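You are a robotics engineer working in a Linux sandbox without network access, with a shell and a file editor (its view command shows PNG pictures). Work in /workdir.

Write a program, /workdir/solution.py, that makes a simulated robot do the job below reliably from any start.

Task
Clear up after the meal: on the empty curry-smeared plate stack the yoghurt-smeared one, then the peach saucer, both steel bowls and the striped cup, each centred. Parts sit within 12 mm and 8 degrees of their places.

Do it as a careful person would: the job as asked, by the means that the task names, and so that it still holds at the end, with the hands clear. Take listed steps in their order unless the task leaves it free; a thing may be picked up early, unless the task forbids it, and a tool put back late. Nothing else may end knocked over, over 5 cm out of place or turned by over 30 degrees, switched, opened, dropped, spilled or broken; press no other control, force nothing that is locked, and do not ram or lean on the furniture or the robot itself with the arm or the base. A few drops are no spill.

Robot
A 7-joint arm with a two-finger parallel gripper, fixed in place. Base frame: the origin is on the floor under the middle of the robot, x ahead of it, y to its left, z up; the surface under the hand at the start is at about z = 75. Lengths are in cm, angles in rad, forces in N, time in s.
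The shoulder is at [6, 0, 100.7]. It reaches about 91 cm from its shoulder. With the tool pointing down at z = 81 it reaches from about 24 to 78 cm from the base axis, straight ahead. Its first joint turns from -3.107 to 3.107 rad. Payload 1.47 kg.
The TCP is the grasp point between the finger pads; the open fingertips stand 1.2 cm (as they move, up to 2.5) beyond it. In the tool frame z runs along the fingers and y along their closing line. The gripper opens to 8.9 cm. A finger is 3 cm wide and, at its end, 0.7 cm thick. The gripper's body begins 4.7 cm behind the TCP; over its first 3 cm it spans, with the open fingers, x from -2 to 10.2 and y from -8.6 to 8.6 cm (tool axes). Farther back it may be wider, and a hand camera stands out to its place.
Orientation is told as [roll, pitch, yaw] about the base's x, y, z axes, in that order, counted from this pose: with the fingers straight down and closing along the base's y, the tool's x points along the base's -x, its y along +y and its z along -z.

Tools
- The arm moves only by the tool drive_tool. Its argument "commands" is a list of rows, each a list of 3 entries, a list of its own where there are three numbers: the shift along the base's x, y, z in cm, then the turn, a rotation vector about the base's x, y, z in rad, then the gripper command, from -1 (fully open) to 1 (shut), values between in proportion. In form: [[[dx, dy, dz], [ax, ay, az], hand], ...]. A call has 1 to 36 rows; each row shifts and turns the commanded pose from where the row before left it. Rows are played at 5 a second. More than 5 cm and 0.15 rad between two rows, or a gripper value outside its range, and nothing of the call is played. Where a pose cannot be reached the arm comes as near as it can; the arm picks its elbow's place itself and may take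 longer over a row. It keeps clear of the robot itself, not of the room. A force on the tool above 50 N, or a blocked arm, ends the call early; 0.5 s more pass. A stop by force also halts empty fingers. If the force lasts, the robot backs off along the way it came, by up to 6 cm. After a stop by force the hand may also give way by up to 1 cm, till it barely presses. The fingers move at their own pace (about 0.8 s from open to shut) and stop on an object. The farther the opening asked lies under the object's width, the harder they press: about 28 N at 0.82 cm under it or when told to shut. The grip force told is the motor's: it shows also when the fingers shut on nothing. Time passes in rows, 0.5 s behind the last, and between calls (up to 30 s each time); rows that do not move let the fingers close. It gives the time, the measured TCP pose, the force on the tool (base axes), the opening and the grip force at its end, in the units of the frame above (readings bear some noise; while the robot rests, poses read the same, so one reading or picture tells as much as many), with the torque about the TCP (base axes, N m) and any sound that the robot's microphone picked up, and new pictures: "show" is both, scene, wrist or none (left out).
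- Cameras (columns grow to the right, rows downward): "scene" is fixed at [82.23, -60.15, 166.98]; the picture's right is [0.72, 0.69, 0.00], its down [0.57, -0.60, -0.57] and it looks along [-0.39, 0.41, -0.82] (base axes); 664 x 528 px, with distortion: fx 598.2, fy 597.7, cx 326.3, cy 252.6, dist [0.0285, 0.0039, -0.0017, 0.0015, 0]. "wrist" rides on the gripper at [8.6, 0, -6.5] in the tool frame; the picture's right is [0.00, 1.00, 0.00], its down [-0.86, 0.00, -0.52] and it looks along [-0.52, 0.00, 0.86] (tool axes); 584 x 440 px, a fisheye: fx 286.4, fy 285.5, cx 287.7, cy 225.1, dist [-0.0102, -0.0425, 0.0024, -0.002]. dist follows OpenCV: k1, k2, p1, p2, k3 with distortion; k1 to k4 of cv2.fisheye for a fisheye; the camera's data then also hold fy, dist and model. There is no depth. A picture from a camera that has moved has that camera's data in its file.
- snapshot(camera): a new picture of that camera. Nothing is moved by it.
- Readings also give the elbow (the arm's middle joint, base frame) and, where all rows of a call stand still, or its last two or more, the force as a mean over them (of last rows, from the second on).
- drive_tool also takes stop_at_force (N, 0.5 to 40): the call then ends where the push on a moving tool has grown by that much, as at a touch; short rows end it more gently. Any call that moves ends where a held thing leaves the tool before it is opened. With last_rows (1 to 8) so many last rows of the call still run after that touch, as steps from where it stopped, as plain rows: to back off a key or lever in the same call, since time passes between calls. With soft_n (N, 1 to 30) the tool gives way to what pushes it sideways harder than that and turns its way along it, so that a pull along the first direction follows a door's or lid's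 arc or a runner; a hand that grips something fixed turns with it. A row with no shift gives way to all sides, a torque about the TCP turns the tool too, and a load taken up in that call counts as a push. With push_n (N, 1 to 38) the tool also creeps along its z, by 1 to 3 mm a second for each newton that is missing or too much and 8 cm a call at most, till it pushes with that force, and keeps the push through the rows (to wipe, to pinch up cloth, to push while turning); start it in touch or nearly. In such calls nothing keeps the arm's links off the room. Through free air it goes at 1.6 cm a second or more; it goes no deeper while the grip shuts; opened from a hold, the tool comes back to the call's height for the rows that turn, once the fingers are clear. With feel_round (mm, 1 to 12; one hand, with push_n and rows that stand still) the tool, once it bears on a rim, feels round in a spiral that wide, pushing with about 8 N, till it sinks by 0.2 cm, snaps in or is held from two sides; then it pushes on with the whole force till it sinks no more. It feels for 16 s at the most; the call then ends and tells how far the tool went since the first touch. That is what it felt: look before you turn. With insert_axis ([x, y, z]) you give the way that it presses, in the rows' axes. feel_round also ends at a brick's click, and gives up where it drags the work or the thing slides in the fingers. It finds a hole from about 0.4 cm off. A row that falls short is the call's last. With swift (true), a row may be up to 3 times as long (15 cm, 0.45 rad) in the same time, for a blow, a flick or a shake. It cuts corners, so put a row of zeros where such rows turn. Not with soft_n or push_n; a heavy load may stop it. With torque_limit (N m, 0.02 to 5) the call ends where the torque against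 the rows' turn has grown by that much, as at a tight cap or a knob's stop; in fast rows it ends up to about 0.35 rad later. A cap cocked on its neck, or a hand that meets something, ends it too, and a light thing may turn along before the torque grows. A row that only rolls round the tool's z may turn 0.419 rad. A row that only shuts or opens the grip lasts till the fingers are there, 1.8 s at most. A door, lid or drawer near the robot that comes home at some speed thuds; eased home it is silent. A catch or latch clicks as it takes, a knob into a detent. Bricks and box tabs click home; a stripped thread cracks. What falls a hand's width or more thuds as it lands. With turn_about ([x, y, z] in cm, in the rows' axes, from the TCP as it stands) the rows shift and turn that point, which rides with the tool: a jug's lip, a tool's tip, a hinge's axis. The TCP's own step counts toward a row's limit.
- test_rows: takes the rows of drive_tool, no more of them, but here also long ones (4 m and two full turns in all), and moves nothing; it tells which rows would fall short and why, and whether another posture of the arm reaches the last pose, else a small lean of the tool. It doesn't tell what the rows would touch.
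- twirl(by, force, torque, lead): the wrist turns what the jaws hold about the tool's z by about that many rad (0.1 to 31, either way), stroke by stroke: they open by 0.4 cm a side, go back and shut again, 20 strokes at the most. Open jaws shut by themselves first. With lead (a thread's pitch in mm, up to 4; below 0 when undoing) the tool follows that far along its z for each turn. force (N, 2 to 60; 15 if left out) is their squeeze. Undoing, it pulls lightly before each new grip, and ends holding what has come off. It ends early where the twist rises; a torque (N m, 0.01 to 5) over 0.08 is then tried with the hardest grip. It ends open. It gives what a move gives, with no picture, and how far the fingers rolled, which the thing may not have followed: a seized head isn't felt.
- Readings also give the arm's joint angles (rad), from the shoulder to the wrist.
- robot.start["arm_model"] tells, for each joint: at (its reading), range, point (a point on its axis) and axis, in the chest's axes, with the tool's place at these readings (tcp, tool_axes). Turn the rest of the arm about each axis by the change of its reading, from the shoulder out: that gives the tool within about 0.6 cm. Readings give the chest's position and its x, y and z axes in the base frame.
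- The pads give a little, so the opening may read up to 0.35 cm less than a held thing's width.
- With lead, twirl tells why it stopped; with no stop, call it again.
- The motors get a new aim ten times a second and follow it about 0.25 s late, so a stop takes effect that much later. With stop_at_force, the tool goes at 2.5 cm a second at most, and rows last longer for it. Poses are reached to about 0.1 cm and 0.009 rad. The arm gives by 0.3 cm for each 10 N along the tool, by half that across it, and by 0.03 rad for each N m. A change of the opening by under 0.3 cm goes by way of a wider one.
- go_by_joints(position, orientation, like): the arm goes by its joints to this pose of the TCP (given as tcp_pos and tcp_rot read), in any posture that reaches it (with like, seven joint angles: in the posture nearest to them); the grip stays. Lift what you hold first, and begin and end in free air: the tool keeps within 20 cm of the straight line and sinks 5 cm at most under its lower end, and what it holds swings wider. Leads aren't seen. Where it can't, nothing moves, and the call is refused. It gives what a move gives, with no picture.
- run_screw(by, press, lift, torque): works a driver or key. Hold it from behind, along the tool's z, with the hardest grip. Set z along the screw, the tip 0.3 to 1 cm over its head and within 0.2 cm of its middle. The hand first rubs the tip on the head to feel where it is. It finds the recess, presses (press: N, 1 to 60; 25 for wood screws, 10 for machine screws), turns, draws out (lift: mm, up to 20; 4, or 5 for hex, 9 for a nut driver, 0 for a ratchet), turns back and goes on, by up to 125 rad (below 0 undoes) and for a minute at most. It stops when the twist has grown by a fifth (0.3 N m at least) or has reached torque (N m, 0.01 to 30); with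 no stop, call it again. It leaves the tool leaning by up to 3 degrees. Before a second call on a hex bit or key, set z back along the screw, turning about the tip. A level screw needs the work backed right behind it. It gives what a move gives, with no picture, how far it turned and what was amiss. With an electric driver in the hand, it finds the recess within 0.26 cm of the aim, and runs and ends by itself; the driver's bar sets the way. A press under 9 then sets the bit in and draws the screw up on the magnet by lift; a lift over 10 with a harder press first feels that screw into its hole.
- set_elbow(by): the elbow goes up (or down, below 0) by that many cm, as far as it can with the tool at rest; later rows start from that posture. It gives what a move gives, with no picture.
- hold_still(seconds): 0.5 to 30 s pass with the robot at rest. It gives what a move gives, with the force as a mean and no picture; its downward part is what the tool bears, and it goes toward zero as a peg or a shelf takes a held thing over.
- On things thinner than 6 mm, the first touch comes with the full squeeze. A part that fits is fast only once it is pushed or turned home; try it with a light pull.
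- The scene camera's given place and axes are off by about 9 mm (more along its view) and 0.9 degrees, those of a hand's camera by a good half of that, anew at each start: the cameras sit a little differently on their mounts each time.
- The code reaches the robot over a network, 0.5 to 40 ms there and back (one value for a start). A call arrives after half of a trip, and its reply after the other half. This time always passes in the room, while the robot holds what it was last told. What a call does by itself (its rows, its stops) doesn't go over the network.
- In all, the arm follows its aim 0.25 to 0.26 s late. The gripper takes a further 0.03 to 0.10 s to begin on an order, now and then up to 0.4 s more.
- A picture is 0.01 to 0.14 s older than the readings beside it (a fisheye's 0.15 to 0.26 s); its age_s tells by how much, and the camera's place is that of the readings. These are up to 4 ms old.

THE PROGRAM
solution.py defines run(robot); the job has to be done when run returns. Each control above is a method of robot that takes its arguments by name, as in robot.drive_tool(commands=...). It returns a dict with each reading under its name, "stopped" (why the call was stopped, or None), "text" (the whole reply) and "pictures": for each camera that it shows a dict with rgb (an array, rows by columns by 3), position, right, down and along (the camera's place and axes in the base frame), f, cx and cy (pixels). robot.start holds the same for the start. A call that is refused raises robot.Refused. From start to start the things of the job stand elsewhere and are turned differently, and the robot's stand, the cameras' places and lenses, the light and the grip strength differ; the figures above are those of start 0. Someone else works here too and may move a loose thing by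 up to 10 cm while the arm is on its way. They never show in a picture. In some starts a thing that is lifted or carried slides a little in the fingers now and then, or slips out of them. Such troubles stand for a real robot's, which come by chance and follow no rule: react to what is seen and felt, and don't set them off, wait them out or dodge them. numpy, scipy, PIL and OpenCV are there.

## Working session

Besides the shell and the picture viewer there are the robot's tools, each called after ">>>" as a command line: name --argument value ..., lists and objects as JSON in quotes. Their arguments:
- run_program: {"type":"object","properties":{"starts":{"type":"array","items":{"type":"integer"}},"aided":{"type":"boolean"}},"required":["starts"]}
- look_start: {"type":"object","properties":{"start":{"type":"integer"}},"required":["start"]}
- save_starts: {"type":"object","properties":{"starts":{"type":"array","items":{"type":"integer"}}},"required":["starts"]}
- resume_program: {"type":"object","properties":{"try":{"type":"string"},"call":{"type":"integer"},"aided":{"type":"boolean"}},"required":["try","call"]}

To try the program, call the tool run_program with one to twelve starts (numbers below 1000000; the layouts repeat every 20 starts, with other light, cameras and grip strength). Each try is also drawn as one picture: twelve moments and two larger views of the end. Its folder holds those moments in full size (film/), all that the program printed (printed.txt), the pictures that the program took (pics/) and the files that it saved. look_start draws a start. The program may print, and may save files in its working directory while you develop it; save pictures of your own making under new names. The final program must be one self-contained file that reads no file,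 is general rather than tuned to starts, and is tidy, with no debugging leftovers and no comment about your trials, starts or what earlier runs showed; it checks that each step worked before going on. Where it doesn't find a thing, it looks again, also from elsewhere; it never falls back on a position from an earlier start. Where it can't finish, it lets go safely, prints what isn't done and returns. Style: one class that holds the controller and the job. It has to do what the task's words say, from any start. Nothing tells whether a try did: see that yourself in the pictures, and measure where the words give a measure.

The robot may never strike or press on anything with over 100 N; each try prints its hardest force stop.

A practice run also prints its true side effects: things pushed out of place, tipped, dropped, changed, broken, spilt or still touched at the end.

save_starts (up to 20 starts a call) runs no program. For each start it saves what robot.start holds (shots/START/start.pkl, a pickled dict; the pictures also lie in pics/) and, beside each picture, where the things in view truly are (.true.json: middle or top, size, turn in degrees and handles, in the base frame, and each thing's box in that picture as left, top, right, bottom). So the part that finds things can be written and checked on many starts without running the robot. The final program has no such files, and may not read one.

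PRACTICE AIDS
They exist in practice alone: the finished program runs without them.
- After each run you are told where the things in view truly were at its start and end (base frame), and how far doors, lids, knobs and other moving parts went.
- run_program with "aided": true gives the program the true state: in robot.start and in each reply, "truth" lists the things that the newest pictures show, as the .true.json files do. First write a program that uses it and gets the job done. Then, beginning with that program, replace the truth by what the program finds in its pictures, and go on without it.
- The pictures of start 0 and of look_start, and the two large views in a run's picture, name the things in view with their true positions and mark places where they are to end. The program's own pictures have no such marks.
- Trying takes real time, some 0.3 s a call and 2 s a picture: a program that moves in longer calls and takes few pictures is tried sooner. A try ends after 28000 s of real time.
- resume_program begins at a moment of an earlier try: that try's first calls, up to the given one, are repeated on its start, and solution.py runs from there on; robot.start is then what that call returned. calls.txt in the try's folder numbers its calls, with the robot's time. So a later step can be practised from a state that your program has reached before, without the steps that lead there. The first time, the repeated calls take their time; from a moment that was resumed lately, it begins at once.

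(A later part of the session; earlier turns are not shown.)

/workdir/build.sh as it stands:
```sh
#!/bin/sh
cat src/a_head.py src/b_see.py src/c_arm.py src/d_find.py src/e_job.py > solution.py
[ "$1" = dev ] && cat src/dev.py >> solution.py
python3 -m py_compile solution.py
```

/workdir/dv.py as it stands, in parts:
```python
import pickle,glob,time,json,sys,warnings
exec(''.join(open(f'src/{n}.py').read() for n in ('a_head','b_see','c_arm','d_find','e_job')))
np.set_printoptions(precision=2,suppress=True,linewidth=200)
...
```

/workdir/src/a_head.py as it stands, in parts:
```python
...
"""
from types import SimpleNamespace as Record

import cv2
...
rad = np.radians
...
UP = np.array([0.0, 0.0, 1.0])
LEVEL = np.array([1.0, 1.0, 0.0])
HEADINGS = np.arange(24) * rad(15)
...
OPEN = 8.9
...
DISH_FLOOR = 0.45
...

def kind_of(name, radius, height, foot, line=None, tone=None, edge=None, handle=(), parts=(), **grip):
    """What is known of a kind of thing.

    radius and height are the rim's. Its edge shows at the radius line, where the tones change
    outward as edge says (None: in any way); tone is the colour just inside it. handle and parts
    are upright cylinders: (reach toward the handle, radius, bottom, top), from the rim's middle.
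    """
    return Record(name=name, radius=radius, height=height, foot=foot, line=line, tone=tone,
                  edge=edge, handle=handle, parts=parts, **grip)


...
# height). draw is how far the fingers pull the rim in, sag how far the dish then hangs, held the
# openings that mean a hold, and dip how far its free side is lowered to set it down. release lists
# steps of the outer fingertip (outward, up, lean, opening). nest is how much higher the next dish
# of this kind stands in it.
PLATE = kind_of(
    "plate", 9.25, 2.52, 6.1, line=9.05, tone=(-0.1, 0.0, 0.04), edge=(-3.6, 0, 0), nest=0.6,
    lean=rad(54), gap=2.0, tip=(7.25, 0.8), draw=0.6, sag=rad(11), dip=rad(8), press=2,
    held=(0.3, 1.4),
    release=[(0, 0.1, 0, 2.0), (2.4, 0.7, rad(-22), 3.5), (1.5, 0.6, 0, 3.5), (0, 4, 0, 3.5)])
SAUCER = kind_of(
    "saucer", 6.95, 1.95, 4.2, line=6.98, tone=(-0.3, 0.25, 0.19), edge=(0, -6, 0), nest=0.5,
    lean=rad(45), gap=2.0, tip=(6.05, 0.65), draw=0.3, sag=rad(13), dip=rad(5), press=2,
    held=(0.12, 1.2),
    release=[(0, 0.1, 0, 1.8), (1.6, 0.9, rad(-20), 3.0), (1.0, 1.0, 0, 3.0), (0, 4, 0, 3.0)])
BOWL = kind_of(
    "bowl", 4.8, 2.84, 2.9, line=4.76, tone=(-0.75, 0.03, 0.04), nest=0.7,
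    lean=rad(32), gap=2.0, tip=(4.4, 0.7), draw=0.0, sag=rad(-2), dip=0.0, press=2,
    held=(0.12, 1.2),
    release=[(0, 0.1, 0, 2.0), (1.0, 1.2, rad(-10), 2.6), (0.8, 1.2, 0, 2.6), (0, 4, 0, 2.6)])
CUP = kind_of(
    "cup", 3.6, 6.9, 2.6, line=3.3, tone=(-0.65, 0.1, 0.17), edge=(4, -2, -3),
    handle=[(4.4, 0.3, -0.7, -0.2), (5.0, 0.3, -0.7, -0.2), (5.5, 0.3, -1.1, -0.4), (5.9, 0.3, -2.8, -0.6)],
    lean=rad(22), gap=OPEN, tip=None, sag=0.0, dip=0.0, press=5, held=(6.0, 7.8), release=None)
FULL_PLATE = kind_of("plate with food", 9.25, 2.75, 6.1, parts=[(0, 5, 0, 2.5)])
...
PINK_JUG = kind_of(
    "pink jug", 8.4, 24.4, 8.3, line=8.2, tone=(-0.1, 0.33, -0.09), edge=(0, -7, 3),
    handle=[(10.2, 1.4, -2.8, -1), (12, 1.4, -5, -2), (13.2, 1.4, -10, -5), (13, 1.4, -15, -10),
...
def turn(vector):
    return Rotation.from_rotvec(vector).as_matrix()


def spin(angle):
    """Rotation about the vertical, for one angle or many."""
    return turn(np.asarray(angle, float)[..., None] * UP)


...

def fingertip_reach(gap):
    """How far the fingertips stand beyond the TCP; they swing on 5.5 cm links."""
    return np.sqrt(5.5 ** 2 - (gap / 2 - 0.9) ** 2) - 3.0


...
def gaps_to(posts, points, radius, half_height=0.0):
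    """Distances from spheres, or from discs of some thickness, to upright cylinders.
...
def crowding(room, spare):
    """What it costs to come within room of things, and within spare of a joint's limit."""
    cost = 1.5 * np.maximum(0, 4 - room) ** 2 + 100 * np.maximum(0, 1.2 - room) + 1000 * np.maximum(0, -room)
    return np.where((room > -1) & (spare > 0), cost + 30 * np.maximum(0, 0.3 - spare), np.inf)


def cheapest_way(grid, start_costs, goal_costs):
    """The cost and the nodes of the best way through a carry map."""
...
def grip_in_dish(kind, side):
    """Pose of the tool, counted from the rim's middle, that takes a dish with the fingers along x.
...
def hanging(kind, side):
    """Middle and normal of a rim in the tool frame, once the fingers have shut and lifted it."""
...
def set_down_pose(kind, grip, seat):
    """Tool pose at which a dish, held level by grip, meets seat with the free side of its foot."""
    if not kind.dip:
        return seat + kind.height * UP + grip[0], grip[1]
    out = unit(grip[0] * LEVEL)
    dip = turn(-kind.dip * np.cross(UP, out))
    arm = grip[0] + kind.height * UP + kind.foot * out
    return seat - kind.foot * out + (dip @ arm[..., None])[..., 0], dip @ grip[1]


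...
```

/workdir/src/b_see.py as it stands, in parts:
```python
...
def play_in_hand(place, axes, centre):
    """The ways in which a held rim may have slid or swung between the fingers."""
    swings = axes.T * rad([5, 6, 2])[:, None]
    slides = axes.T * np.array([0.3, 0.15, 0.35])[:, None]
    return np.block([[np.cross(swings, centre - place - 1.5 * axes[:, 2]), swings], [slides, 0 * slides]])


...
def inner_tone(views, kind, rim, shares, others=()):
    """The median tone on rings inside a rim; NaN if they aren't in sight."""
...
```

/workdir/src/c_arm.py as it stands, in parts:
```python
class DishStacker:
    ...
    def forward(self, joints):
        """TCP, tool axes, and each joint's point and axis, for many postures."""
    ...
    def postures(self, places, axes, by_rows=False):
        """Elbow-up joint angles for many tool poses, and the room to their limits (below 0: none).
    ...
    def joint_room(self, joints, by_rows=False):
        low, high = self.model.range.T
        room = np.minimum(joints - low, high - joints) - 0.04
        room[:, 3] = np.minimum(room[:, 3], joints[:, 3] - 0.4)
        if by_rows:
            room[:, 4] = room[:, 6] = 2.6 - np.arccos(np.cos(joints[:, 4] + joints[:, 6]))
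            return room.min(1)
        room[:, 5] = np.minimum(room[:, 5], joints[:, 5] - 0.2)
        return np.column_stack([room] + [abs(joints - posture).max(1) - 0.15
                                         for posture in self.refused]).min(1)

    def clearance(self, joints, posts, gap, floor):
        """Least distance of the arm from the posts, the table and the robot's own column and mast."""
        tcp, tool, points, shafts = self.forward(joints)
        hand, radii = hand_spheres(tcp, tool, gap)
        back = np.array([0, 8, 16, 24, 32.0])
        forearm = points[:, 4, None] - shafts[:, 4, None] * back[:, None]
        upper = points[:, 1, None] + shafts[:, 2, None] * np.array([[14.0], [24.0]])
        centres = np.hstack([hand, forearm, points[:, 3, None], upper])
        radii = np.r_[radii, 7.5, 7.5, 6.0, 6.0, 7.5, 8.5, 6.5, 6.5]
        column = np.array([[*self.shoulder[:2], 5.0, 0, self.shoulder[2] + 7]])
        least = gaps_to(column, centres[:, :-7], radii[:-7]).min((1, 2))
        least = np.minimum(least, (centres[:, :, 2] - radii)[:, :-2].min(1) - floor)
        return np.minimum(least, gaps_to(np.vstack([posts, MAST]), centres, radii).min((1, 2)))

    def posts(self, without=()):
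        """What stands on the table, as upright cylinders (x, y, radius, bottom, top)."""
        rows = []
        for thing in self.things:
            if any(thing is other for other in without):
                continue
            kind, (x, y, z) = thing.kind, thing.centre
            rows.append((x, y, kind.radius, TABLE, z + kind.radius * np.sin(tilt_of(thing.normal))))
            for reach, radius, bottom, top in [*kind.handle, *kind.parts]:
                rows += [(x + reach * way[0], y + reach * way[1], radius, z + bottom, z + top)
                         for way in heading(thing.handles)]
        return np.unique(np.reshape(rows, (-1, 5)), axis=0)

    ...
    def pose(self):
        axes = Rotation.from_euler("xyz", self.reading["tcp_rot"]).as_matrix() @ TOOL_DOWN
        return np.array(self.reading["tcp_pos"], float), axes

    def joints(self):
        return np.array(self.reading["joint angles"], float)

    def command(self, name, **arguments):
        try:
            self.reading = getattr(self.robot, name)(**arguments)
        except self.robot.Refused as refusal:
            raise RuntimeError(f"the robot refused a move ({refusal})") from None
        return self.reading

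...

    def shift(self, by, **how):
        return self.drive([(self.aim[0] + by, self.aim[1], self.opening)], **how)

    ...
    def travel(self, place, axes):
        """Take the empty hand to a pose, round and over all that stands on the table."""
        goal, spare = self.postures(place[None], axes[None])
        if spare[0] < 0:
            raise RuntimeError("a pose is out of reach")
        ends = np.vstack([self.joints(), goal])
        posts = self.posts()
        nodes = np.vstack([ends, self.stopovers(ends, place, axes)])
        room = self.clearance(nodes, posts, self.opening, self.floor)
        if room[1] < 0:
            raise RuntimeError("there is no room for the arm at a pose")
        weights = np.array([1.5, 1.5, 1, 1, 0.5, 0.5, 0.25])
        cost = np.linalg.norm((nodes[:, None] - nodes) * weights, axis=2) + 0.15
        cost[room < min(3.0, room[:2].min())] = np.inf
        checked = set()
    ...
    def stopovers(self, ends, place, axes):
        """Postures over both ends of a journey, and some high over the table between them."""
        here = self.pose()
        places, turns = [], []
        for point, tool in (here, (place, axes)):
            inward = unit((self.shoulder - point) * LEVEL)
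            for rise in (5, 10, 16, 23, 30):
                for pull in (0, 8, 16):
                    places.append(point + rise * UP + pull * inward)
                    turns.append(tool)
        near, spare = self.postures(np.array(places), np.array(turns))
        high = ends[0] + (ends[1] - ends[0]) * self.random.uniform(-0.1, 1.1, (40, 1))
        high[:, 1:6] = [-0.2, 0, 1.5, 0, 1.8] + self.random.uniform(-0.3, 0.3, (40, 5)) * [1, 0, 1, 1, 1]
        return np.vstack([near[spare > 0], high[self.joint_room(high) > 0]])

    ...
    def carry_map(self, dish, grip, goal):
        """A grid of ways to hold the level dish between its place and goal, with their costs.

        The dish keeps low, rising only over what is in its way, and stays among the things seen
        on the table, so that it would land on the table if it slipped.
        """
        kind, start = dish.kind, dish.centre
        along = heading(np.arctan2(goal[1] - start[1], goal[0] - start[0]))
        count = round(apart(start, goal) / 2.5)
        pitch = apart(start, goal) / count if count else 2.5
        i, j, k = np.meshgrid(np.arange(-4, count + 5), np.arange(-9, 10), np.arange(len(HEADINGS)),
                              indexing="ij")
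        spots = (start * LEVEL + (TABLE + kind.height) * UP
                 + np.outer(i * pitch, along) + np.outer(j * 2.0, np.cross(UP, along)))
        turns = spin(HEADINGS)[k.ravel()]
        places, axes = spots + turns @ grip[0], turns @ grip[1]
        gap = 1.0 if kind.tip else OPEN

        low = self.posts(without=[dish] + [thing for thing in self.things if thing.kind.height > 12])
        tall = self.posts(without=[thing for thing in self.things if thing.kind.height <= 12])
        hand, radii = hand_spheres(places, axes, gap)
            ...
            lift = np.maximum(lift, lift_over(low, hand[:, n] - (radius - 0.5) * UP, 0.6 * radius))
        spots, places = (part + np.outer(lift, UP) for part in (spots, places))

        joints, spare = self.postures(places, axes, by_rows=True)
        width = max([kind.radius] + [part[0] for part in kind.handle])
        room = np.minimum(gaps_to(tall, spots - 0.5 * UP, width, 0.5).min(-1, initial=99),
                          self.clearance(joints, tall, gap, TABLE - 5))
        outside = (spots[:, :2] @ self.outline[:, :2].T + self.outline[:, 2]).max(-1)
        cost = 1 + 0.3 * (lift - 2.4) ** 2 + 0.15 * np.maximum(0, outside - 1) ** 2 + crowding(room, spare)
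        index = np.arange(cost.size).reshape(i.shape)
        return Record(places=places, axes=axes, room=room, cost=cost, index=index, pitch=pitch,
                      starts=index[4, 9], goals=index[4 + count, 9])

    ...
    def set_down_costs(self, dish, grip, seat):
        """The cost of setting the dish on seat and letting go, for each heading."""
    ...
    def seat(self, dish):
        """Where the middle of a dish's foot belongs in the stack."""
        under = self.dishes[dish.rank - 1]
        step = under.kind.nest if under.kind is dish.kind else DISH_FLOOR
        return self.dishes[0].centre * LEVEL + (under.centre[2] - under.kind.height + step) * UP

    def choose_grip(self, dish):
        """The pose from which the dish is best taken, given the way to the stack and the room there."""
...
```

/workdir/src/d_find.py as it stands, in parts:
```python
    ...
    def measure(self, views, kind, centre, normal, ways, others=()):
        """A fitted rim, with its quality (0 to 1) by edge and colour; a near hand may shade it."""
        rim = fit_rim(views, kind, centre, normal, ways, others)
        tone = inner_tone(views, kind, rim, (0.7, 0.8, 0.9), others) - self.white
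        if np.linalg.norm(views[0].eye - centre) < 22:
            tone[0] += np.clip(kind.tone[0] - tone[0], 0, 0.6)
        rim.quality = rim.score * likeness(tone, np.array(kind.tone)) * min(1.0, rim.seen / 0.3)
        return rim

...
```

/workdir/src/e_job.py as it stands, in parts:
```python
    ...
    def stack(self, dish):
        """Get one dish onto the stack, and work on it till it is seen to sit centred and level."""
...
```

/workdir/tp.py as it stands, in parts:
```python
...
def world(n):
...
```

```bash
cd /workdir && cat > ed1.py <<'EOF'
import re
def sub(f,a,b,n=1):
    s=open(f).read(); assert s.count(a)>=1,(f,a); assert n==0 or s.count(a)==n,(f,a,s.count(a)); open(f,'w').write(s.replace(a,b))
A,B,C,D,E=(f'src/{n}.py' for n in('a_head','b_see','c_arm','d_find','e_job'))
EOF
cat > e1.py <<'EOF'
from ed1 import *
sub(A,'''def kind_of(name, radius, height, foot, line=None, tone=None, edge=None, handle=(), parts=(), **grip):
    """What is known of a kind of thing.

    radius and height are the rim's. Its edge shows at the radius line, where the tones change
    outward as edge says (None: in any way); tone is the colour just inside it. handle and parts
    are upright cylinders: (reach toward the handle, radius, bottom, top), from the rim's middle.
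    """
    return Record(name=name, radius=radius, height=height, foot=foot, line=line, tone=tone,
                  edge=edge, handle=handle, parts=parts, **grip)
''','''def kind_of(name, radius, height, foot, line=None, edge=None, tone=None, rings=(0.7, 0.8, 0.9),
            handle=(), parts=(), **grip):
    """What is known of a kind of thing.

    radius and height are the rim's. Its edge shows at the radius line, where the tones change
    outward as edge says (None: in any way); tone is the colour on rings at these shares of line.
    handle and parts are upright cylinders: (reach toward the handle, radius, bottom, top), counted
    from the rim's middle.
    """
    return Record(name=name, radius=radius, height=height, foot=foot, line=line, edge=edge, tone=tone,
                  rings=rings, handle=handle, parts=parts, **grip)
''')
sub(A,'''# openings that mean a hold, and dip how far its free side is lowered to set it down. release lists
# steps of the outer fingertip (outward, up, lean, opening). nest is how much higher the next dish
# of this kind stands in it.
PLATE = kind_of(
    "plate", 9.25, 2.52, 6.1, line=9.05, tone=(-0.1, 0.0, 0.04), edge=(-3.6, 0, 0), nest=0.6,
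    lean=rad(54), gap=2.0, tip=(7.25, 0.8), draw=0.6, sag=rad(11), dip=rad(8), press=2,
    held=(0.3, 1.4),''','''# openings that mean a hold, and dip how far its free side is lowered to set it down with the force
# press. release lists steps of the outer fingertip (outward, up, lean, opening), and drag is how
# far the dish follows them. nest is how much higher the next dish of this kind stands in it.
PLATE = kind_of(
    "plate", 9.25, 2.52, 6.1, line=9.05, edge=(-3.6, 0, 0), tone=(-0.1, 0.0, 0.04),
    rings=(0.85, 0.89, 0.93), nest=0.6, lean=rad(54), gap=2.0, tip=(7.25, 0.8), draw=0.4, sag=rad(11),
    held=(0.3, 1.4), dip=rad(8), press=2, drag=0.0,''')
sub(A,'''    "saucer", 6.95, 1.95, 4.2, line=6.98, tone=(-0.3, 0.25, 0.19), edge=(0, -6, 0), nest=0.5,
    lean=rad(45), gap=2.0, tip=(6.05, 0.65), draw=0.3, sag=rad(13), dip=rad(5), press=2,
    held=(0.12, 1.2),''','''    "saucer", 6.95, 1.95, 4.2, line=6.98, edge=(0, -6, 0), tone=(-0.3, 0.25, 0.19),
    lean=rad(45), gap=2.0, tip=(6.05, 0.65), draw=0.2, sag=rad(13),
    held=(0.12, 1.2), dip=rad(5), press=2, drag=0.3,''')
sub(A,'''    "bowl", 4.8, 2.84, 2.9, line=4.76, tone=(-0.75, 0.03, 0.04), nest=0.7,
    lean=rad(32), gap=2.0, tip=(4.4, 0.7), draw=0.0, sag=rad(-2), dip=0.0, press=2,
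    held=(0.12, 1.2),''','''    "bowl", 4.8, 2.84, 2.9, line=4.76, tone=(-0.75, 0.03, 0.04), nest=0.7,
    lean=rad(32), gap=2.0, tip=(4.4, 0.7), draw=0.0, sag=rad(-2),
    held=(0.12, 1.2), dip=0.0, press=2,''')
sub(A,'''    "cup", 3.6, 6.9, 2.6, line=3.3, tone=(-0.65, 0.1, 0.17), edge=(4, -2, -3),''','''    "cup", 3.6, 6.9, 2.6, line=3.3, edge=(4, -2, -3), tone=(-0.65, 0.1, 0.17),''')
sub(A,'''lean=rad(22), gap=OPEN, tip=None, sag=0.0, dip=0.0, press=5, held=(6.0, 7.8), release=None)''','''lean=rad(22), gap=OPEN, tip=None, sag=0.0, held=(6.0, 7.8), dip=0.0, press=5, release=None)''')
sub(A,'''line=8.2, tone=(-0.1, 0.33, -0.09), edge=(0, -7, 3),''','''line=8.2, edge=(0, -7, 3), tone=(-0.1, 0.33, -0.09),''')
sub(A,'''    return seat - kind.foot * out + (dip''','''    return seat - (kind.foot + kind.drag) * out + (dip''')
sub(A,'''from types import SimpleNamespace as Record
''','''from contextlib import suppress
from types import SimpleNamespace as Record
''')
sub(B,'''np.array([0.3, 0.15, 0.35])''','''np.array([0.2, 0.15, 0.3])''')

# arm
sub(C,'''            room[:, 4] = room[:, 6] = 2.6 - np.arccos(np.cos(joints[:, 4] + joints[:, 6]))
''','''            room[:, 4] = room[:, 6] = 2.6 - np.arccos(np.cos(joints[:, 4] + joints[:, 6]))
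            room[:, 5] = np.minimum(room[:, 5], 0.1 + 0.4 * abs(joints[:, 5]))
''')
sub(C,'''        column = np.array([[*self.shoulder[:2], 5.0, 0, self.shoulder[2] + 7]])
        least = gaps_to(column, centres[:, :-7], radii[:-7]).min((1, 2))
''','''        column = np.array([[*self.shoulder[:2], 5.0, 0, self.shoulder[2] + 7]])
        least = gaps_to(column, centres[:, :-7], radii[:-7]).min((1, 2))
        least = np.minimum(least, gaps_to(column, points[:, 4], 9.5)[:, 0])
''')
sub(C,'''        rows = []
        for place, axes, opening in steps:
            shift = place - self.aim[0]
            twist = Rotation.from_matrix(axes @ self.aim[1].T).as_rotvec()
            count''','''        rows = []
        for place, axes, opening in steps:
            shift, twist = step_between(self.aim, (place, axes))
            count''')
sub(A,'''def fingertip_reach(gap):''','''def step_between(pose, other):
    """The shift and the rotation vector that lead from one (place, axes) to another."""
    return other[0] - pose[0], Rotation.from_matrix(other[1] @ pose[1].T).as_rotvec()


def fingertip_reach(gap):''')
sub(C,'''    def shift(self, by, **how):''','''    def first_short(self, poses):
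        """The number of the first of these poses that a drive through them would miss, or None."""
        steps = map(step_between, [self.aim, *poses], poses)
        rows = [[shift.tolist(), twist.tolist(), 1 - 2 * self.opening / OPEN] for shift, twist in steps]
        with suppress(self.robot.Refused):
            verdict = self.robot.test_rows(commands=rows[:36]).get("would fall short")
            if verdict:
                return int(verdict.split()[1].strip(",")) - 1
        return None

    def raise_elbow(self):
        """Bring the elbow back up if a move by rows has swung it aside."""
        place, axes = self.pose()
        both = np.vstack([self.joints(), self.postures(place[None], axes[None])[0]])
        now, high = self.forward(both)[2][:, 3, 2]
        if high - now > 4:
            self.command("set_elbow", by=float(high - now))

    def shift(self, by, **how):''')
sub(C,'''            raise RuntimeError("a pose is out of reach")
        ends =''','''            raise RuntimeError("a pose is out of reach")
        self.raise_elbow()
        ends =''')
sub(C,'''        """Postures over both ends of a journey, and some high over the table between them."""''','''        """Postures round the present one, over both ends of a journey, and high between them."""''')
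sub(C,'''        return np.vstack([near[spare > 0], high[self.joint_room(high) > 0]])''','''        round_about = ends[0] + self.random.uniform(-0.5, 0.5, (30, 7))
        inside = ((round_about > self.model.range[:, 0] + 0.1) & (round_about < self.model.range[:, 1] - 0.1))
        return np.vstack([near[spare > 0], high[self.joint_room(high) > 0], round_about[inside.all(1)]])''')
sub(C,'''        """Where the middle of a dish's foot belongs in the stack."""
        under = self.dishes[dish.rank - 1]
        step = under.kind.nest if under.kind is dish.kind else DISH_FLOOR
        return self.dishes[0].centre * LEVEL + (under.centre[2] - under.kind.height + step) * UP
''','''        """Where the middle of a dish's foot belongs: nested in its like, else on the stack's axis."""
        under = self.dishes[dish.rank - 1]
        foot = under.centre - under.kind.height * UP
        if under.kind is dish.kind:
            return foot + under.kind.nest * UP
        return self.dishes[0].centre * LEVEL + (foot[2] + DISH_FLOOR) * UP
''')
# find
sub(D,'''inner_tone(views, kind, rim, (0.7, 0.8, 0.9), others)''','''inner_tone(views, kind, rim, kind.rings, others)''')
EOF
python3 e1.py && sh build.sh && python3 tp.py 2 3 7 10 18 0 5 16 15 12 2>&1 | cut -c1-250
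```

```text
 2 a   0 | pick 2.4 room-0.7/ 0.8/ 2.7 lift 4.5 n11 | pick 0.1 room 7.1/ 2.9/ 2.9 lift 4.6 n 8 | pick 3.9 room 5.4/ 1.2/ 5.7 lift 6.8 n27 | pick10.5 room 8.4/ 3.2/ 6.5 lift 8.4 n26 | pick 4.7 room 4.7/ 3.7/ 6.1 lift 6.5 n15 10
 3 a   0 | pick 2.4 room-0.8/ 0.8/ 2.7 lift 4.5 n12 | pick 3.1 room 7.3/ 3.1/ 3.1 lift 4.6 n 8 | pick 2.7 room 3.5/ 1.3/ 4.5 lift 8.4 n31 | pick15.8 room 8.4/ 3.6/ 7.2 lift 8.4 n26 | pick 6.7 room 5.8/ 3.1/ 3.7 lift 6.5 n15 10
 7 a   0 | pick 2.4 room-0.8/ 0.8/ 2.7 lift 4.5 n11 | pick 1.1 room 7.0/ 2.9/ 2.9 lift 4.6 n 9 | pick 4.0 room 2.6/ 1.7/ 6.8 lift 8.4 n25 | pick13.8 room 8.4/ 4.0/ 7.2 lift 8.4 n26 | pick 6.2 room 6.1/ 3.7/ 6.1 lift 6.5 n15 10
10 a   0 | pick 2.4 room-0.8/ 0.8/ 2.7 lift 4.5 n11 | pick 2.3 room 7.3/ 2.9/ 2.9 lift 4.6 n 9 | pick 2.9 room 2.8/ 1.7/ 6.8 lift 8.4 n26 | pick11.3 room 8.4/ 4.0/ 7.2 lift 8.4 n25 | pick 6.2 room 6.1/ 3.7/ 6.1 lift 6.5 n15 10
18 a   0 | pick 2.4 room-0.5/ 0.8/ 2.7 lift 4.5 n11 | pick-0.2 room 6.9/ 2.9/ 2.9 lift 4.6 n 8 | pick 2.7 room 4.7/ 1.6/ 6.8 lift 8.4 n26 | pick 8.0 room 8.4/ 3.2/ 6.5 lift 8.4 n25 | pick 5.2 room 5.2/ 3.8/ 6.1 lift 6.5 n15 10
 0 a -45 | pick 2.4 room-0.8/ 0.8/ 2.7 lift 4.4 n11 | pick 2.6 room 6.4/ 4.8/ 5.0 lift 4.6 n 9 | pick 2.7 room 5.0/ 3.4/ 7.2 lift 8.4 n25 | pick 8.0 room 8.4/ 3.3/ 7.2 lift 8.4 n26 | pick 6.9 room 6.8/ 4.1/ 4.9 lift 6.5 n15 10
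 5 a -45 | pick 4.0 room-0.8/ 0.8/ 2.7 lift 4.4 n11 | pick 1.5 room 7.9/ 3.5/ 5.0 lift 4.6 n 9 | pick 2.7 room 3.8/ 2.7/ 7.2 lift 8.4 n25 | pick 5.5 room 8.4/ 3.1/ 7.2 lift 8.4 n25 | pick 6.9 room 6.9/ 4.1/ 4.9 lift 6.5 n15 10
16 a -90 | pick 4.0 room-0.8/ 0.8/ 2.7 lift 4.5 n11 | pick 1.2 room 7.2/ 3.6/ 5.0 lift 4.6 n 9 | pick 2.9 room 4.7/ 2.7/ 7.2 lift 8.4 n23 | pick 8.1 room 8.4/ 3.6/ 7.2 lift 8.4 n25 | pick 6.6 room 6.9/ 3.8/ 6.1 lift 6.5 n15 10
15 a -45 | pick 2.4 room-1.0/ 0.8/ 2.7 lift 4.8 n11 | pick 4.8 room 7.3/ 3.7/ 5.0 lift 4.6 n 9 | pick 4.0 room 2.1/ 2.3/ 7.2 lift 8.4 n22 | pick 9.6 room 8.4/ 3.2/ 7.2 lift 8.4 n26 | pick 6.3 room 6.5/ 3.8/ 6.1 lift 6.5 n15 10
12 a -45 | pick 2.4 room-0.6/ 0.8/ 2.7 lift 4.4 n11 | pick 3.2 room 7.3/ 5.0/ 5.0 lift 4.6 n10 | pick 2.7 room 5.0/ 2.0/ 7.2 lift 7.5 n25 | pick 7.9 room 8.4/ 3.0/ 7.2 lift 8.4 n26 | pick 7.8 room 7.2/ 3.7/ 4.7 lift 6.5 n15 10
```

View /workdir/v/s.png

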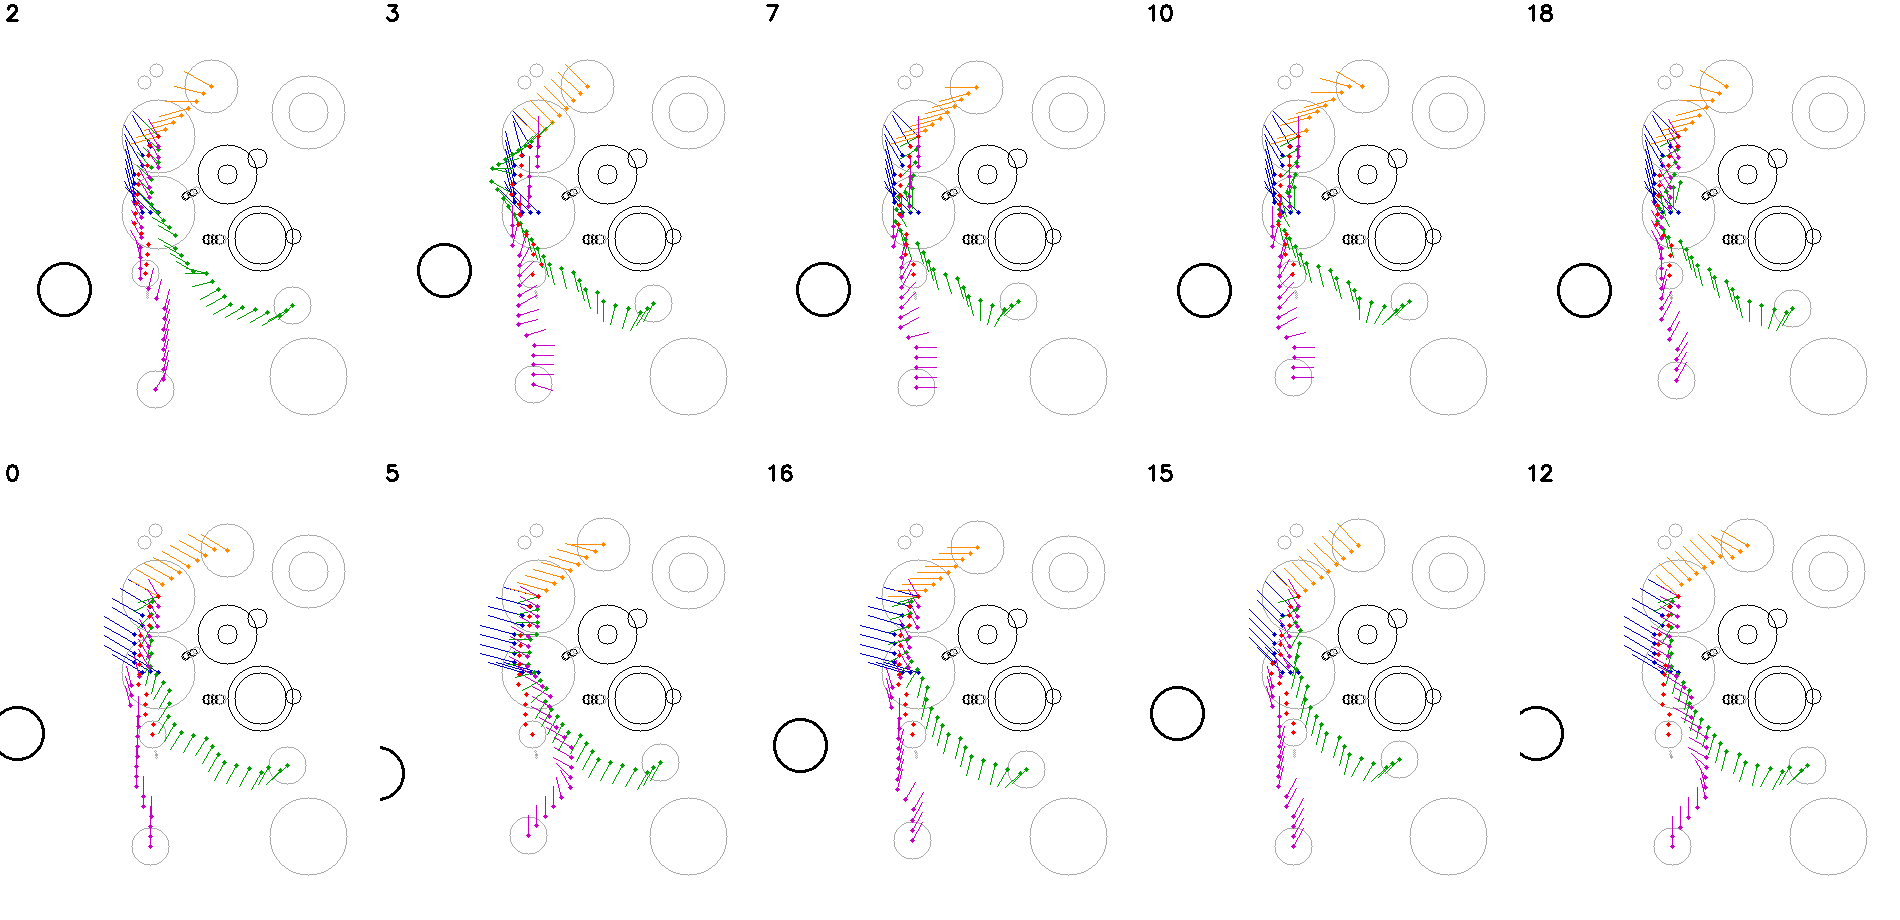

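```bash
cd /workdir && cat > t18.py <<'EOF'
from tp import *
n=int(sys.argv[1]); r=int(sys.argv[2])
d,o,Rz,ang=world(n)
for dish in d.dishes[1:r]: dish.centre=d.seat(dish)+dish.kind.height*UP
dish=d.dishes[r]; k=dish.kind; seat=d.seat(dish); dish.origin=dish.centre-k.height*UP
a,side=d.choose_grip(dish); print(np.degrees(a),side)
tool=spin(a)@turn([0,k.sag,0])@grip_in_dish(k,side)[1]; grip=(-tool@hanging(k,side)[0],tool)
g=d.carry_map(dish,grip,seat); sd=d.set_down_costs(dish,grip,seat); tot,way=cheapest_way(g,np.where(HEADINGS==0,0,np.inf),sd); print(tot,sd)
c=g.places[way]+g.axes[way]@hanging(k,side)[0]
j,sp=d.postures(g.places[way],g.axes[way],True)
own=d.clearance(j,np.zeros((0,5)),1.,60)
for i,w in enumerate(way): print(Rz.T@(c[i]-o),round(np.degrees(a+HEADINGS[w%24]-ang)%360),f'room {g.room[w]:.1f} own {own[i]:.1f} spare {sp[i]:.2f} cost {g.cost[w]:.1f}',j[i])
EOF
python3 t18.py 3 3; python3 t18.py 10 3
```

```text
239.99999999999997 1
693.426489089407 [  456.91  8768.11      inf      inf      inf      inf      inf      inf      inf 11374.11    75.54     0.       0.       0.       4.59    34.32      inf      inf      inf      inf      inf    25.44
    35.03    58.62]
[58.4  -3.4  80.24] 240 room 3.5 own 17.4 spare 0.41 cost 1.3 [-0.41  0.38  0.    2.09  0.79  0.78 -0.5 ]
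[56.75 -4.54 80.54] 240 room 4.4 own 17.1 spare 0.42 cost 1.0 [-0.45  0.35  0.    2.13  0.78  0.79 -0.52]
[55.11 -5.67 80.84] 240 room 5.5 own 16.8 spare 0.42 cost 1.1 [-0.49  0.32  0.    2.16  0.77  0.81 -0.55]
[52.02 -4.72 81.14] 255 room 4.8 own 17.0 spare 0.48 cost 1.2 [-0.51  0.33  0.    2.11  0.64  0.95 -0.7 ]
[48.94 -3.78 81.14] 255 room 4.7 own 16.0 spare 0.47 cost 1.2 [-0.53  0.25  0.    2.23  0.65  0.92 -0.73]
[45.85 -2.83 81.14] 270 room 5.1 own 16.2 spare 0.51 cost 1.2 [-0.52  0.27  0.    2.19  0.53  1.03 -0.88]
[44.41 -0.74 81.14] 270 room 4.2 own 15.4 spare 0.50 cost 1.2 [-0.49  0.2   0.    2.28  0.55  1.   -0.88]
[41.33  0.21 81.14] 285 room 5.6 own 15.4 spare 0.53 cost 1.2 [-0.46  0.21  0.    2.26  0.44  1.08 -1.02]
[39.89  2.29 82.79] 285 room 4.6 own 14.1 spare 0.54 cost 2.9 [-0.43  0.11  0.    2.34  0.45  1.09 -0.99]
[38.45  4.38 84.18] 285 room 2.8 own 13.0 spare 0.54 cost 8.0 [-0.4   0.02  0.    2.41  0.46  1.1  -0.96]
[35.36  5.32 86.24] 285 room 3.7 own 10.1 spare 0.56 cost 11.9 [-0.42 -0.13  0.    2.5   0.44  1.15 -0.94]
[32.27  6.27 86.24] 285 room 5.5 own 8.1 spare 0.51 cost 11.8 [-0.43 -0.24  0.    2.61  0.43  1.16 -0.95]
[30.83  8.36 86.24] 285 room 5.8 own 6.9 spare 0.43 cost 11.8 [-0.39 -0.31  0.    2.68  0.45  1.15 -0.92]
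[29.39 10.44 86.24] 285 room 4.5 own 5.8 spare 0.36 cost 11.8 [-0.34 -0.4   0.    2.75  0.47  1.14 -0.88]
[27.95 12.53 85.7 ] 285 room 3.0 own 4.8 spare 0.29 cost 11.8 [-0.28 -0.47  0.    2.83  0.5   1.12 -0.84]
[26.51 14.61 84.76] 285 room 2.2 own 4.6 spare 0.21 cost 14.6 [-0.21 -0.53  0.    2.91  0.53  1.08 -0.8 ]
[25.07 16.7  83.09] 285 room 2.4 own 2.7 spare 0.13 cost 12.4 [-0.12 -0.56  0.    2.99  0.58  1.01 -0.77]
[23.63 18.78 81.87] 300 room 3.0 own 5.1 spare 0.20 cost 7.2 [ 0.04 -0.41  0.    2.92  0.56  0.98 -0.89]
[22.19 20.87 81.14] 300 room 2.6 own 3.7 spare 0.15 cost 10.9 [ 0.14 -0.44  0.    2.97  0.62  0.92 -0.84]
[20.75 22.95 81.14] 300 room 1.6 own 2.4 spare 0.10 cost 19.8 [ 0.25 -0.49  0.    3.02  0.67  0.89 -0.77]
[19.31 25.04 81.14] 315 room 1.3 own 5.6 spare 0.21 cost 21.3 [ 0.4  -0.36  0.    2.91  0.63  0.91 -0.86]
[17.87 27.12 81.14] 330 room 2.5 own 9.0 spare 0.32 cost 13.9 [ 0.54 -0.24  0.    2.8   0.58  0.94 -0.93]
[18.08 30.34 82.14] 345 room 1.5 own 10.8 spare 0.50 cost 20.4 [ 0.68 -0.09  0.    2.61  0.5   1.01 -0.98]
[18.08 30.34 82.14] 0 room 1.7 own 10.8 spare 0.53 cost 18.5 [ 0.75  0.    0.    2.49  0.39  1.08 -1.09]
[19.73 31.48 82.46] 15 room 2.3 own 10.9 spare 0.57 cost 12.1 [ 0.81  0.13  0.    2.32  0.29  1.17 -1.2 ]
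[21.37 32.62 82.46] 30 room 4.8 own 10.9 spare 0.60 cost 5.1 [ 0.88  0.23  0.    2.17  0.19  1.24 -1.32]
[23.02 33.75 82.46] 30 room 3.7 own 11.5 spare 0.61 cost 3.6 [ 0.87  0.29  0.    2.09  0.18  1.27 -1.32]
[24.66 34.89 82.46] 45 room 5.0 own 11.4 spare 0.63 cost 2.6 [ 0.94  0.37  0.    1.96  0.08  1.33 -1.46]
[26.31 36.03 82.46] 45 room 4.6 own 11.8 spare 0.64 cost 2.5 [ 0.93  0.43  0.    1.87  0.07  1.36 -1.46]
[27.95 37.16 82.46] 45 room 4.4 own 11.9 spare 0.66 cost 2.5 [ 0.92  0.49  0.    1.78  0.07  1.39 -1.47]
[29.6  38.3  82.46] 45 room 4.5 own 12.0 spare 0.67 cost 2.5 [ 0.91  0.54  0.    1.69  0.06  1.43 -1.48]
224.99999999999997 1
578.6642224035536 [   53.03   439.68  8706.01      inf      inf      inf      inf      inf      inf      inf 11438.65    75.87     0.       0.       0.       4.63    27.39    89.21      inf      inf      inf      inf
    42.37    29.47]
[57.4  -2.8  80.24] 225 room 2.8 own 15.2 spare 0.31 cost 3.3 [-0.23  0.23  0.    2.34  1.05  0.51 -0.37]
[55.74 -3.92 80.54] 225 room 3.7 own 14.9 spare 0.31 cost 1.1 [-0.27  0.19  0.    2.39  1.04  0.53 -0.39]
[54.09 -5.04 80.84] 225 room 4.9 own 14.4 spare 0.32 cost 1.1 [-0.31  0.15  0.    2.43  1.02  0.55 -0.42]
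[51.04 -4.11 81.14] 240 room 4.4 own 14.5 spare 0.38 cost 1.2 [-0.38  0.14  0.    2.4   0.86  0.71 -0.56]
[47.99 -3.17 81.14] 255 room 4.5 own 14.7 spare 0.44 cost 1.2 [-0.41  0.16  0.    2.36  0.72  0.85 -0.7 ]
[44.95 -2.24 81.14] 270 room 5.1 own 14.9 spare 0.48 cost 1.2 [-0.41  0.18  0.    2.33  0.6   0.96 -0.84]
[43.56 -0.18 81.14] 285 room 4.3 own 15.3 spare 0.52 cost 1.2 [-0.34  0.22  0.    2.26  0.5   1.04 -0.94]
[42.17  1.87 81.14] 285 room 3.9 own 14.6 spare 0.50 cost 1.3 [-0.3   0.16  0.    2.34  0.52  1.01 -0.93]
[39.12  2.81 83.53] 285 room 4.1 own 12.9 spare 0.52 cost 4.2 [-0.31  0.02  0.    2.44  0.51  1.05 -0.91]
[37.73  4.86 84.79] 285 room 2.6 own 11.4 spare 0.52 cost 10.0 [-0.27 -0.07  0.    2.5   0.52  1.06 -0.87]
[34.68  5.8  86.24] 285 room 3.8 own 9.0 spare 0.52 cost 11.8 [-0.27 -0.21  0.    2.6   0.5   1.1  -0.85]
[31.64  6.73 86.24] 285 room 5.8 own 7.3 spare 0.42 cost 11.8 [-0.27 -0.33  0.    2.7   0.5   1.11 -0.84]
[30.25  8.79 86.24] 285 room 6.0 own 6.3 spare 0.35 cost 11.8 [-0.21 -0.4   0.    2.77  0.52  1.1  -0.79]
[28.86 10.84 86.24] 285 room 4.2 own 5.7 spare 0.29 cost 12.0 [-0.15 -0.48  0.    2.83  0.55  1.08 -0.74]
[27.47 12.9  85.35] 285 room 2.9 own 4.9 spare 0.22 cost 12.9 [-0.07 -0.53  0.    2.89  0.58  1.04 -0.7 ]
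[26.08 14.95 84.76] 285 room 2.3 own 3.2 spare 0.16 cost 15.4 [ 0.02 -0.58  0.    2.95  0.62  1.   -0.64]
[24.69 17.01 82.86] 285 room 1.9 own 1.9 spare 0.10 cost 16.1 [ 0.14 -0.57  0.    3.02  0.69  0.89 -0.62]
[24.95 20.18 81.14] 300 room 2.8 own 7.2 spare 0.26 cost 4.9 [ 0.3  -0.29  0.    2.86  0.72  0.84 -0.78]
[25.22 23.36 81.14] 285 room 2.7 own 4.1 spare 0.15 cost 8.2 [ 0.46 -0.39  0.    2.97  0.92  0.67 -0.57]
[26.88 24.48 82.07] 285 room 1.7 own 5.9 spare 0.22 cost 12.1 [ 0.47 -0.34  0.    2.9   0.9   0.68 -0.53]
[28.53 25.6  82.46] 270 room 2.3 own 3.9 spare 0.15 cost 11.5 [ 0.59 -0.41  0.    2.97  1.03  0.5  -0.31]
[28.8  28.77 82.46] 255 room 2.0 own 3.7 spare 0.14 cost 13.3 [ 0.91 -0.38  0.    2.98  1.3   0.2  -0.07]
[28.8  28.77 82.46] 240 room 4.0 own 5.1 spare 0.12 cost 7.8 [ 1.16 -0.33  0.    2.94  1.74 -0.06 -0.07]
[29.07 31.95 82.46] 225 room 4.7 own 8.0 spare 0.11 cost 8.1 [ 0.73 -0.23  0.    2.84 -1.75 -0.03 -3.01]
[29.33 35.12 82.46] 210 room 6.1 own 9.8 spare 0.20 cost 5.6 [ 1.01 -0.17  0.    2.78 -1.33  0.24 -2.97]
[29.6  38.3  82.46] 210 room 6.8 own 9.7 spare 0.21 cost 5.2 [ 1.06 -0.08  0.    2.68 -1.28  0.27 -2.96]
```

```bash
cd /workdir && cat > e2.py <<'EOF'
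from ed1 import *
sub(C,'''        i, j, k = np.meshgrid(np.arange(-4, count + 5), np.arange(-9, 10), np.arange(len(HEADINGS)),
                              indexing="ij")
''','''        ahead, aside = 5, 6 + count // 2
        i, j, k = np.mgrid[-ahead:count + ahead + 1, -aside:aside + 1, :len(HEADINGS)]
''')
sub(C,'''starts=index[4, 9], goals=index[4 + count, 9])''','''starts=index[ahead, aside], goals=index[ahead + count, aside])''')
sub(C,'''        cost = 1 + 0.3 * (lift - 2.4) ** 2 + 0.15 * np.maximum(0, outside - 1) ** 2 + crowding(room, spare)
''','''        cost = 1 + 0.3 * (lift - 2.4) ** 2 + crowding(room, spare)
        cost += 0.15 * np.maximum(0, outside - 1) ** 2 + 2 * np.maximum(0, outside - 4) ** 2
''')
EOF
python3 e2.py && sh build.sh && python3 t18.py 3 3 | cut -c1-120 && python3 tp.py 2 3 7 10 18 4 8 9 14 12 2>&1 | cut -c1-250
```

```text
239.99999999999997 1
406.4194781677273 [  456.91  8768.11      inf      inf      inf      inf      inf      inf      inf 11374.11    75.54   
    35.03    58.62]
[58.4  -3.4  80.24] 240 room 3.5 own 17.4 spare 0.41 cost 1.3 [-0.41  0.38  0.    2.09  0.79  0.78 -0.5 ]
[56.75 -4.54 80.54] 255 room 4.4 own 18.4 spare 0.48 cost 1.0 [-0.47  0.45  0.    1.95  0.64  0.96 -0.64]
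[55.11 -5.67 80.84] 270 room 5.5 own 19.0 spare 0.55 cost 1.1 [-0.49  0.53  0.    1.8   0.51  1.13 -0.79]
[52.02 -4.72 81.14] 285 room 4.8 own 19.3 spare 0.59 cost 1.2 [-0.47  0.54  0.    1.77  0.41  1.23 -0.94]
[50.38 -5.86 81.14] 285 room 6.2 own 19.1 spare 0.59 cost 1.2 [-0.5   0.51  0.    1.81  0.4   1.23 -0.97]
[48.73 -7.   81.14] 285 room 7.8 own 18.9 spare 0.59 cost 1.2 [-0.53  0.49  0.    1.85  0.38  1.22 -1.  ]
[47.09 -8.13 81.14] 300 room 9.3 own 19.3 spare 0.63 cost 1.2 [-0.51  0.54  0.    1.75  0.27  1.32 -1.16]
[45.44 -9.27 81.14] 315 room 9.3 own 19.3 spare 0.65 cost 1.2 [-0.47  0.57  0.    1.7   0.16  1.38 -1.33]
[42.35 -8.32 81.14] 330 room 7.1 own 18.7 spare 0.64 cost 1.2 [-0.4   0.5   0.    1.8   0.06  1.36 -1.48]
[39.27 -7.37 81.14] 345 room 4.0 own 17.5 spare 0.62 cost 1.2 [-0.33  0.41  0.    1.95 -0.03  1.31 -1.62]
[37.62 -8.51 81.14] 345 room 5.7 own 17.2 spare 0.62 cost 1.2 [-0.36  0.38  0.    2.   -0.05  1.29 -1.64]
[35.98 -9.65 81.14] 345 room 7.4 own 16.9 spare 0.61 cost 1.2 [-0.39  0.35  0.    2.04 -0.07  1.27 -1.66]
[ 34.33 -10.78  81.14] 345 room 9.2 own 16.7 spare 0.60 cost 1.2 [-0.43  0.32  0.    2.09 -0.09  1.25 -1.69]
[ 32.69 -11.92  81.14] 345 room 9.3 own 16.4 spare 0.60 cost 1.2 [-0.46  0.29  0.    2.13 -0.11  1.24 -1.71]
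[ 31.04 -13.06  81.14] 0 room 9.3 own 15.5 spare 0.53 cost 1.2 [-0.42  0.23  0.    2.23 -0.22  1.18 -1.85]
[ 27.96 -12.11  81.14] 15 room 9.3 own 13.7 spare 0.32 cost 1.2 [-0.34  0.08  0.    2.43 -0.32  1.1  -1.96]
[ 26.52 -10.02  82.16] 15 room 9.1 own 12.7 spare 0.36 cost 2.1 [-0.3  -0.    0.    2.49 -0.3   1.12 -1.94]
[25.08 -7.94 83.28] 15 room 8.8 own 11.1 spare 0.41 cost 4.2 [-0.25 -0.09  0.    2.55 -0.27  1.16 -1.92]
[25.28 -4.72 85.55] 30 room 6.3 own 9.8 spare 0.33 cost 9.8 [-0.05 -0.23  0.    2.61 -0.29  1.22 -1.98]
[25.49 -1.5  86.24] 30 room 4.4 own 9.8 spare 0.44 cost 12.0 [ 0.05 -0.24  0.    2.59 -0.24  1.27 -1.92]
[24.05  0.59 86.24] 30 room 4.1 own 9.4 spare 0.49 cost 12.7 [ 0.12 -0.28  0.    2.63 -0.21  1.28 -1.87]
[24.25  3.81 86.24] 45 room 4.2 own 9.9 spare 0.46 cost 12.5 [ 0.33 -0.31  0.    2.66 -0.23  1.28 -1.9 ]
[24.46  7.03 86.24] 60 room 4.1 own 10.8 spare 0.41 cost 12.3 [ 0.54 -0.33  0.    2.68 -0.26  1.27 -1.94]
[24.66 10.25 86.24] 75 room 3.3 own 11.1 spare 0.33 cost 13.0 [ 0.74 -0.33  0.    2.68 -0.29  1.25 -1.99]
[23.22 12.34 84.66] 75 room 3.0 own 11.4 spare 0.43 cost 9.6 [ 0.82 -0.27  0.    2.68 -0.25  1.21 -1.91]
[23.43 15.56 82.14] 90 room 4.9 own 10.4 spare 0.33 cost 3.2 [ 0.98 -0.19  0.    2.69 -0.32  1.1  -1.95]
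[25.07 16.7  81.62] 90 room 3.8 own 10.2 spare 0.31 cost 1.8 [ 0.96 -0.11  0.    2.64 -0.33  1.08 -1.96]
[25.28 19.92 81.14] 90 room 5.5 own 9.5 spare 0.36 cost 1.3 [ 1.   -0.01  0.    2.54 -0.31  1.09 -1.93]
[25.49 23.14 81.14] 90 room 6.1 own 8.9 spare 0.41 cost 1.3 [ 1.05  0.07  0.    2.44 -0.28  1.11 -1.91]
[27.13 24.28 81.93] 90 room 4.3 own 9.0 spare 0.38 cost 1.9 [ 1.03  0.1   0.    2.37 -0.29  1.15 -1.93]
[27.34 27.5  82.46] 75 room 4.0 own 9.8 spare 0.60 cost 2.5 [ 0.98  0.22  0.    2.18 -0.17  1.24 -1.8 ]
[27.54 30.72 82.46] 75 room 5.6 own 9.8 spare 0.61 cost 2.5 [ 1.01  0.3   0.    2.07 -0.15  1.28 -1.78]
[29.19 31.86 82.46] 75 room 5.2 own 10.4 spare 0.62 cost 2.5 [ 1.    0.36  0.    1.99 -0.16  1.3  -1.8 ]
[29.39 35.08 82.46] 75 room 6.0 own 10.6 spare 0.64 cost 2.5 [ 1.03  0.44  0.    1.86 -0.14  1.35 -1.78]
[29.6  38.3  82.46] 75 room 7.2 own 10.9 spare 0.66 cost 2.5 [ 1.06  0.53  0.    1.72 -0.13  1.4  -1.77]
 2 a   0 | pick 2.4 room-0.7/ 0.8/ 2.7 lift 4.5 n11 | pick 0.1 room 7.1/ 2.9/ 2.9 lift 4.6 n 8 | pick 2.7 room 5.4/ 3.8/ 7.2 lift 8.4 n35 | pick10.5 room 8.4/ 3.2/ 6.5 lift 8.4 n26 | pick 4.7 room 4.7/ 3.7/ 6.1 lift 6.5 n15 18
 3 a   0 | pick 2.4 room-0.8/ 0.8/ 2.7 lift 4.5 n12 | pick 3.1 room 7.3/ 3.1/ 3.1 lift 4.6 n 8 | pick 2.7 room 3.5/ 3.0/ 7.2 lift 8.4 n35 | pick15.8 room 8.4/ 3.6/ 7.2 lift 8.4 n26 | pick 6.7 room 5.8/ 3.1/ 3.7 lift 6.5 n15 17
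 7 a   0 | pick 2.4 room-0.8/ 0.8/ 2.7 lift 4.5 n11 | pick 1.1 room 7.0/ 2.9/ 2.9 lift 4.6 n 9 | pick 4.0 room 2.6/ 3.1/ 7.2 lift 8.4 n32 | pick13.8 room 8.4/ 4.0/ 7.2 lift 8.4 n26 | pick 6.2 room 6.1/ 3.7/ 6.1 lift 6.5 n15 17
10 a   0 | pick 2.4 room-0.8/ 0.8/ 2.7 lift 4.5 n11 | pick 2.3 room 7.3/ 2.9/ 2.9 lift 4.6 n 9 | pick 2.9 room 2.8/ 3.4/ 7.2 lift 8.4 n34 | pick11.3 room 8.4/ 4.0/ 7.2 lift 8.4 n25 | pick 6.2 room 6.1/ 3.7/ 6.1 lift 6.5 n15 18
18 a   0 | pick 2.4 room-0.5/ 0.8/ 2.7 lift 4.5 n11 | pick-0.2 room 6.9/ 2.9/ 2.9 lift 4.6 n 8 | pick 2.7 room 4.7/ 3.5/ 7.2 lift 8.4 n34 | pick 8.0 room 8.4/ 3.2/ 6.5 lift 8.4 n25 | pick 5.2 room 5.2/ 3.8/ 6.1 lift 6.5 n15 19
 4 a   0 | pick 2.4 room-0.4/ 0.8/ 2.7 lift 4.5 n12 | pick 3.3 room 7.2/ 3.1/ 3.1 lift 4.6 n 8 | pick 2.7 room 5.4/ 3.4/ 7.2 lift 8.4 n36 | pick14.1 room 8.4/ 3.2/ 7.2 lift 8.4 n25 | pick 4.0 room 4.0/ 3.2/ 6.1 lift 6.5 n15 19
 8 a   0 | pick 2.4 room-0.8/ 0.8/ 2.7 lift 4.5 n12 | pick 4.9 room 7.3/ 3.1/ 3.1 lift 4.6 n 9 | pick 2.7 room 3.9/ 2.9/ 7.2 lift 8.4 n36 | pick15.6 room 8.4/ 3.5/ 7.2 lift 8.4 n27 | pick 6.7 room 5.9/ 3.1/ 3.7 lift 6.5 n15 20
 9 a   0 | pick 2.4 room-0.8/ 0.8/ 2.7 lift 4.5 n11 | pick 3.2 room 7.3/ 2.9/ 2.9 lift 4.6 n10 | pick 2.7 room 3.7/ 3.4/ 7.2 lift 8.4 n35 | pick11.6 room 8.4/ 3.2/ 7.2 lift 8.4 n25 | pick 6.2 room 6.1/ 3.7/ 6.1 lift 6.5 n15 19
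14 a   0 | pick 2.4 room-0.8/ 0.8/ 2.7 lift 4.5 n12 | pick 4.3 room 7.3/ 3.1/ 3.1 lift 4.6 n 9 | pick 2.7 room 3.4/ 2.8/ 7.2 lift 8.4 n34 | pick15.8 room 8.4/ 3.3/ 7.2 lift 8.4 n26 | pick 6.7 room 5.9/ 3.1/ 3.7 lift 6.5 n15 19
12 a -45 | pick 2.4 room-0.6/ 0.8/ 2.7 lift 4.4 n11 | pick 3.2 room 7.3/ 5.0/ 5.0 lift 4.6 n10 | pick 2.7 room 5.0/ 2.0/ 7.2 lift 7.5 n25 | pick 7.9 room 8.4/ 3.0/ 7.2 lift 8.4 n26 | pick 7.8 room 7.2/ 3.7/ 4.7 lift 6.5 n15 19
```

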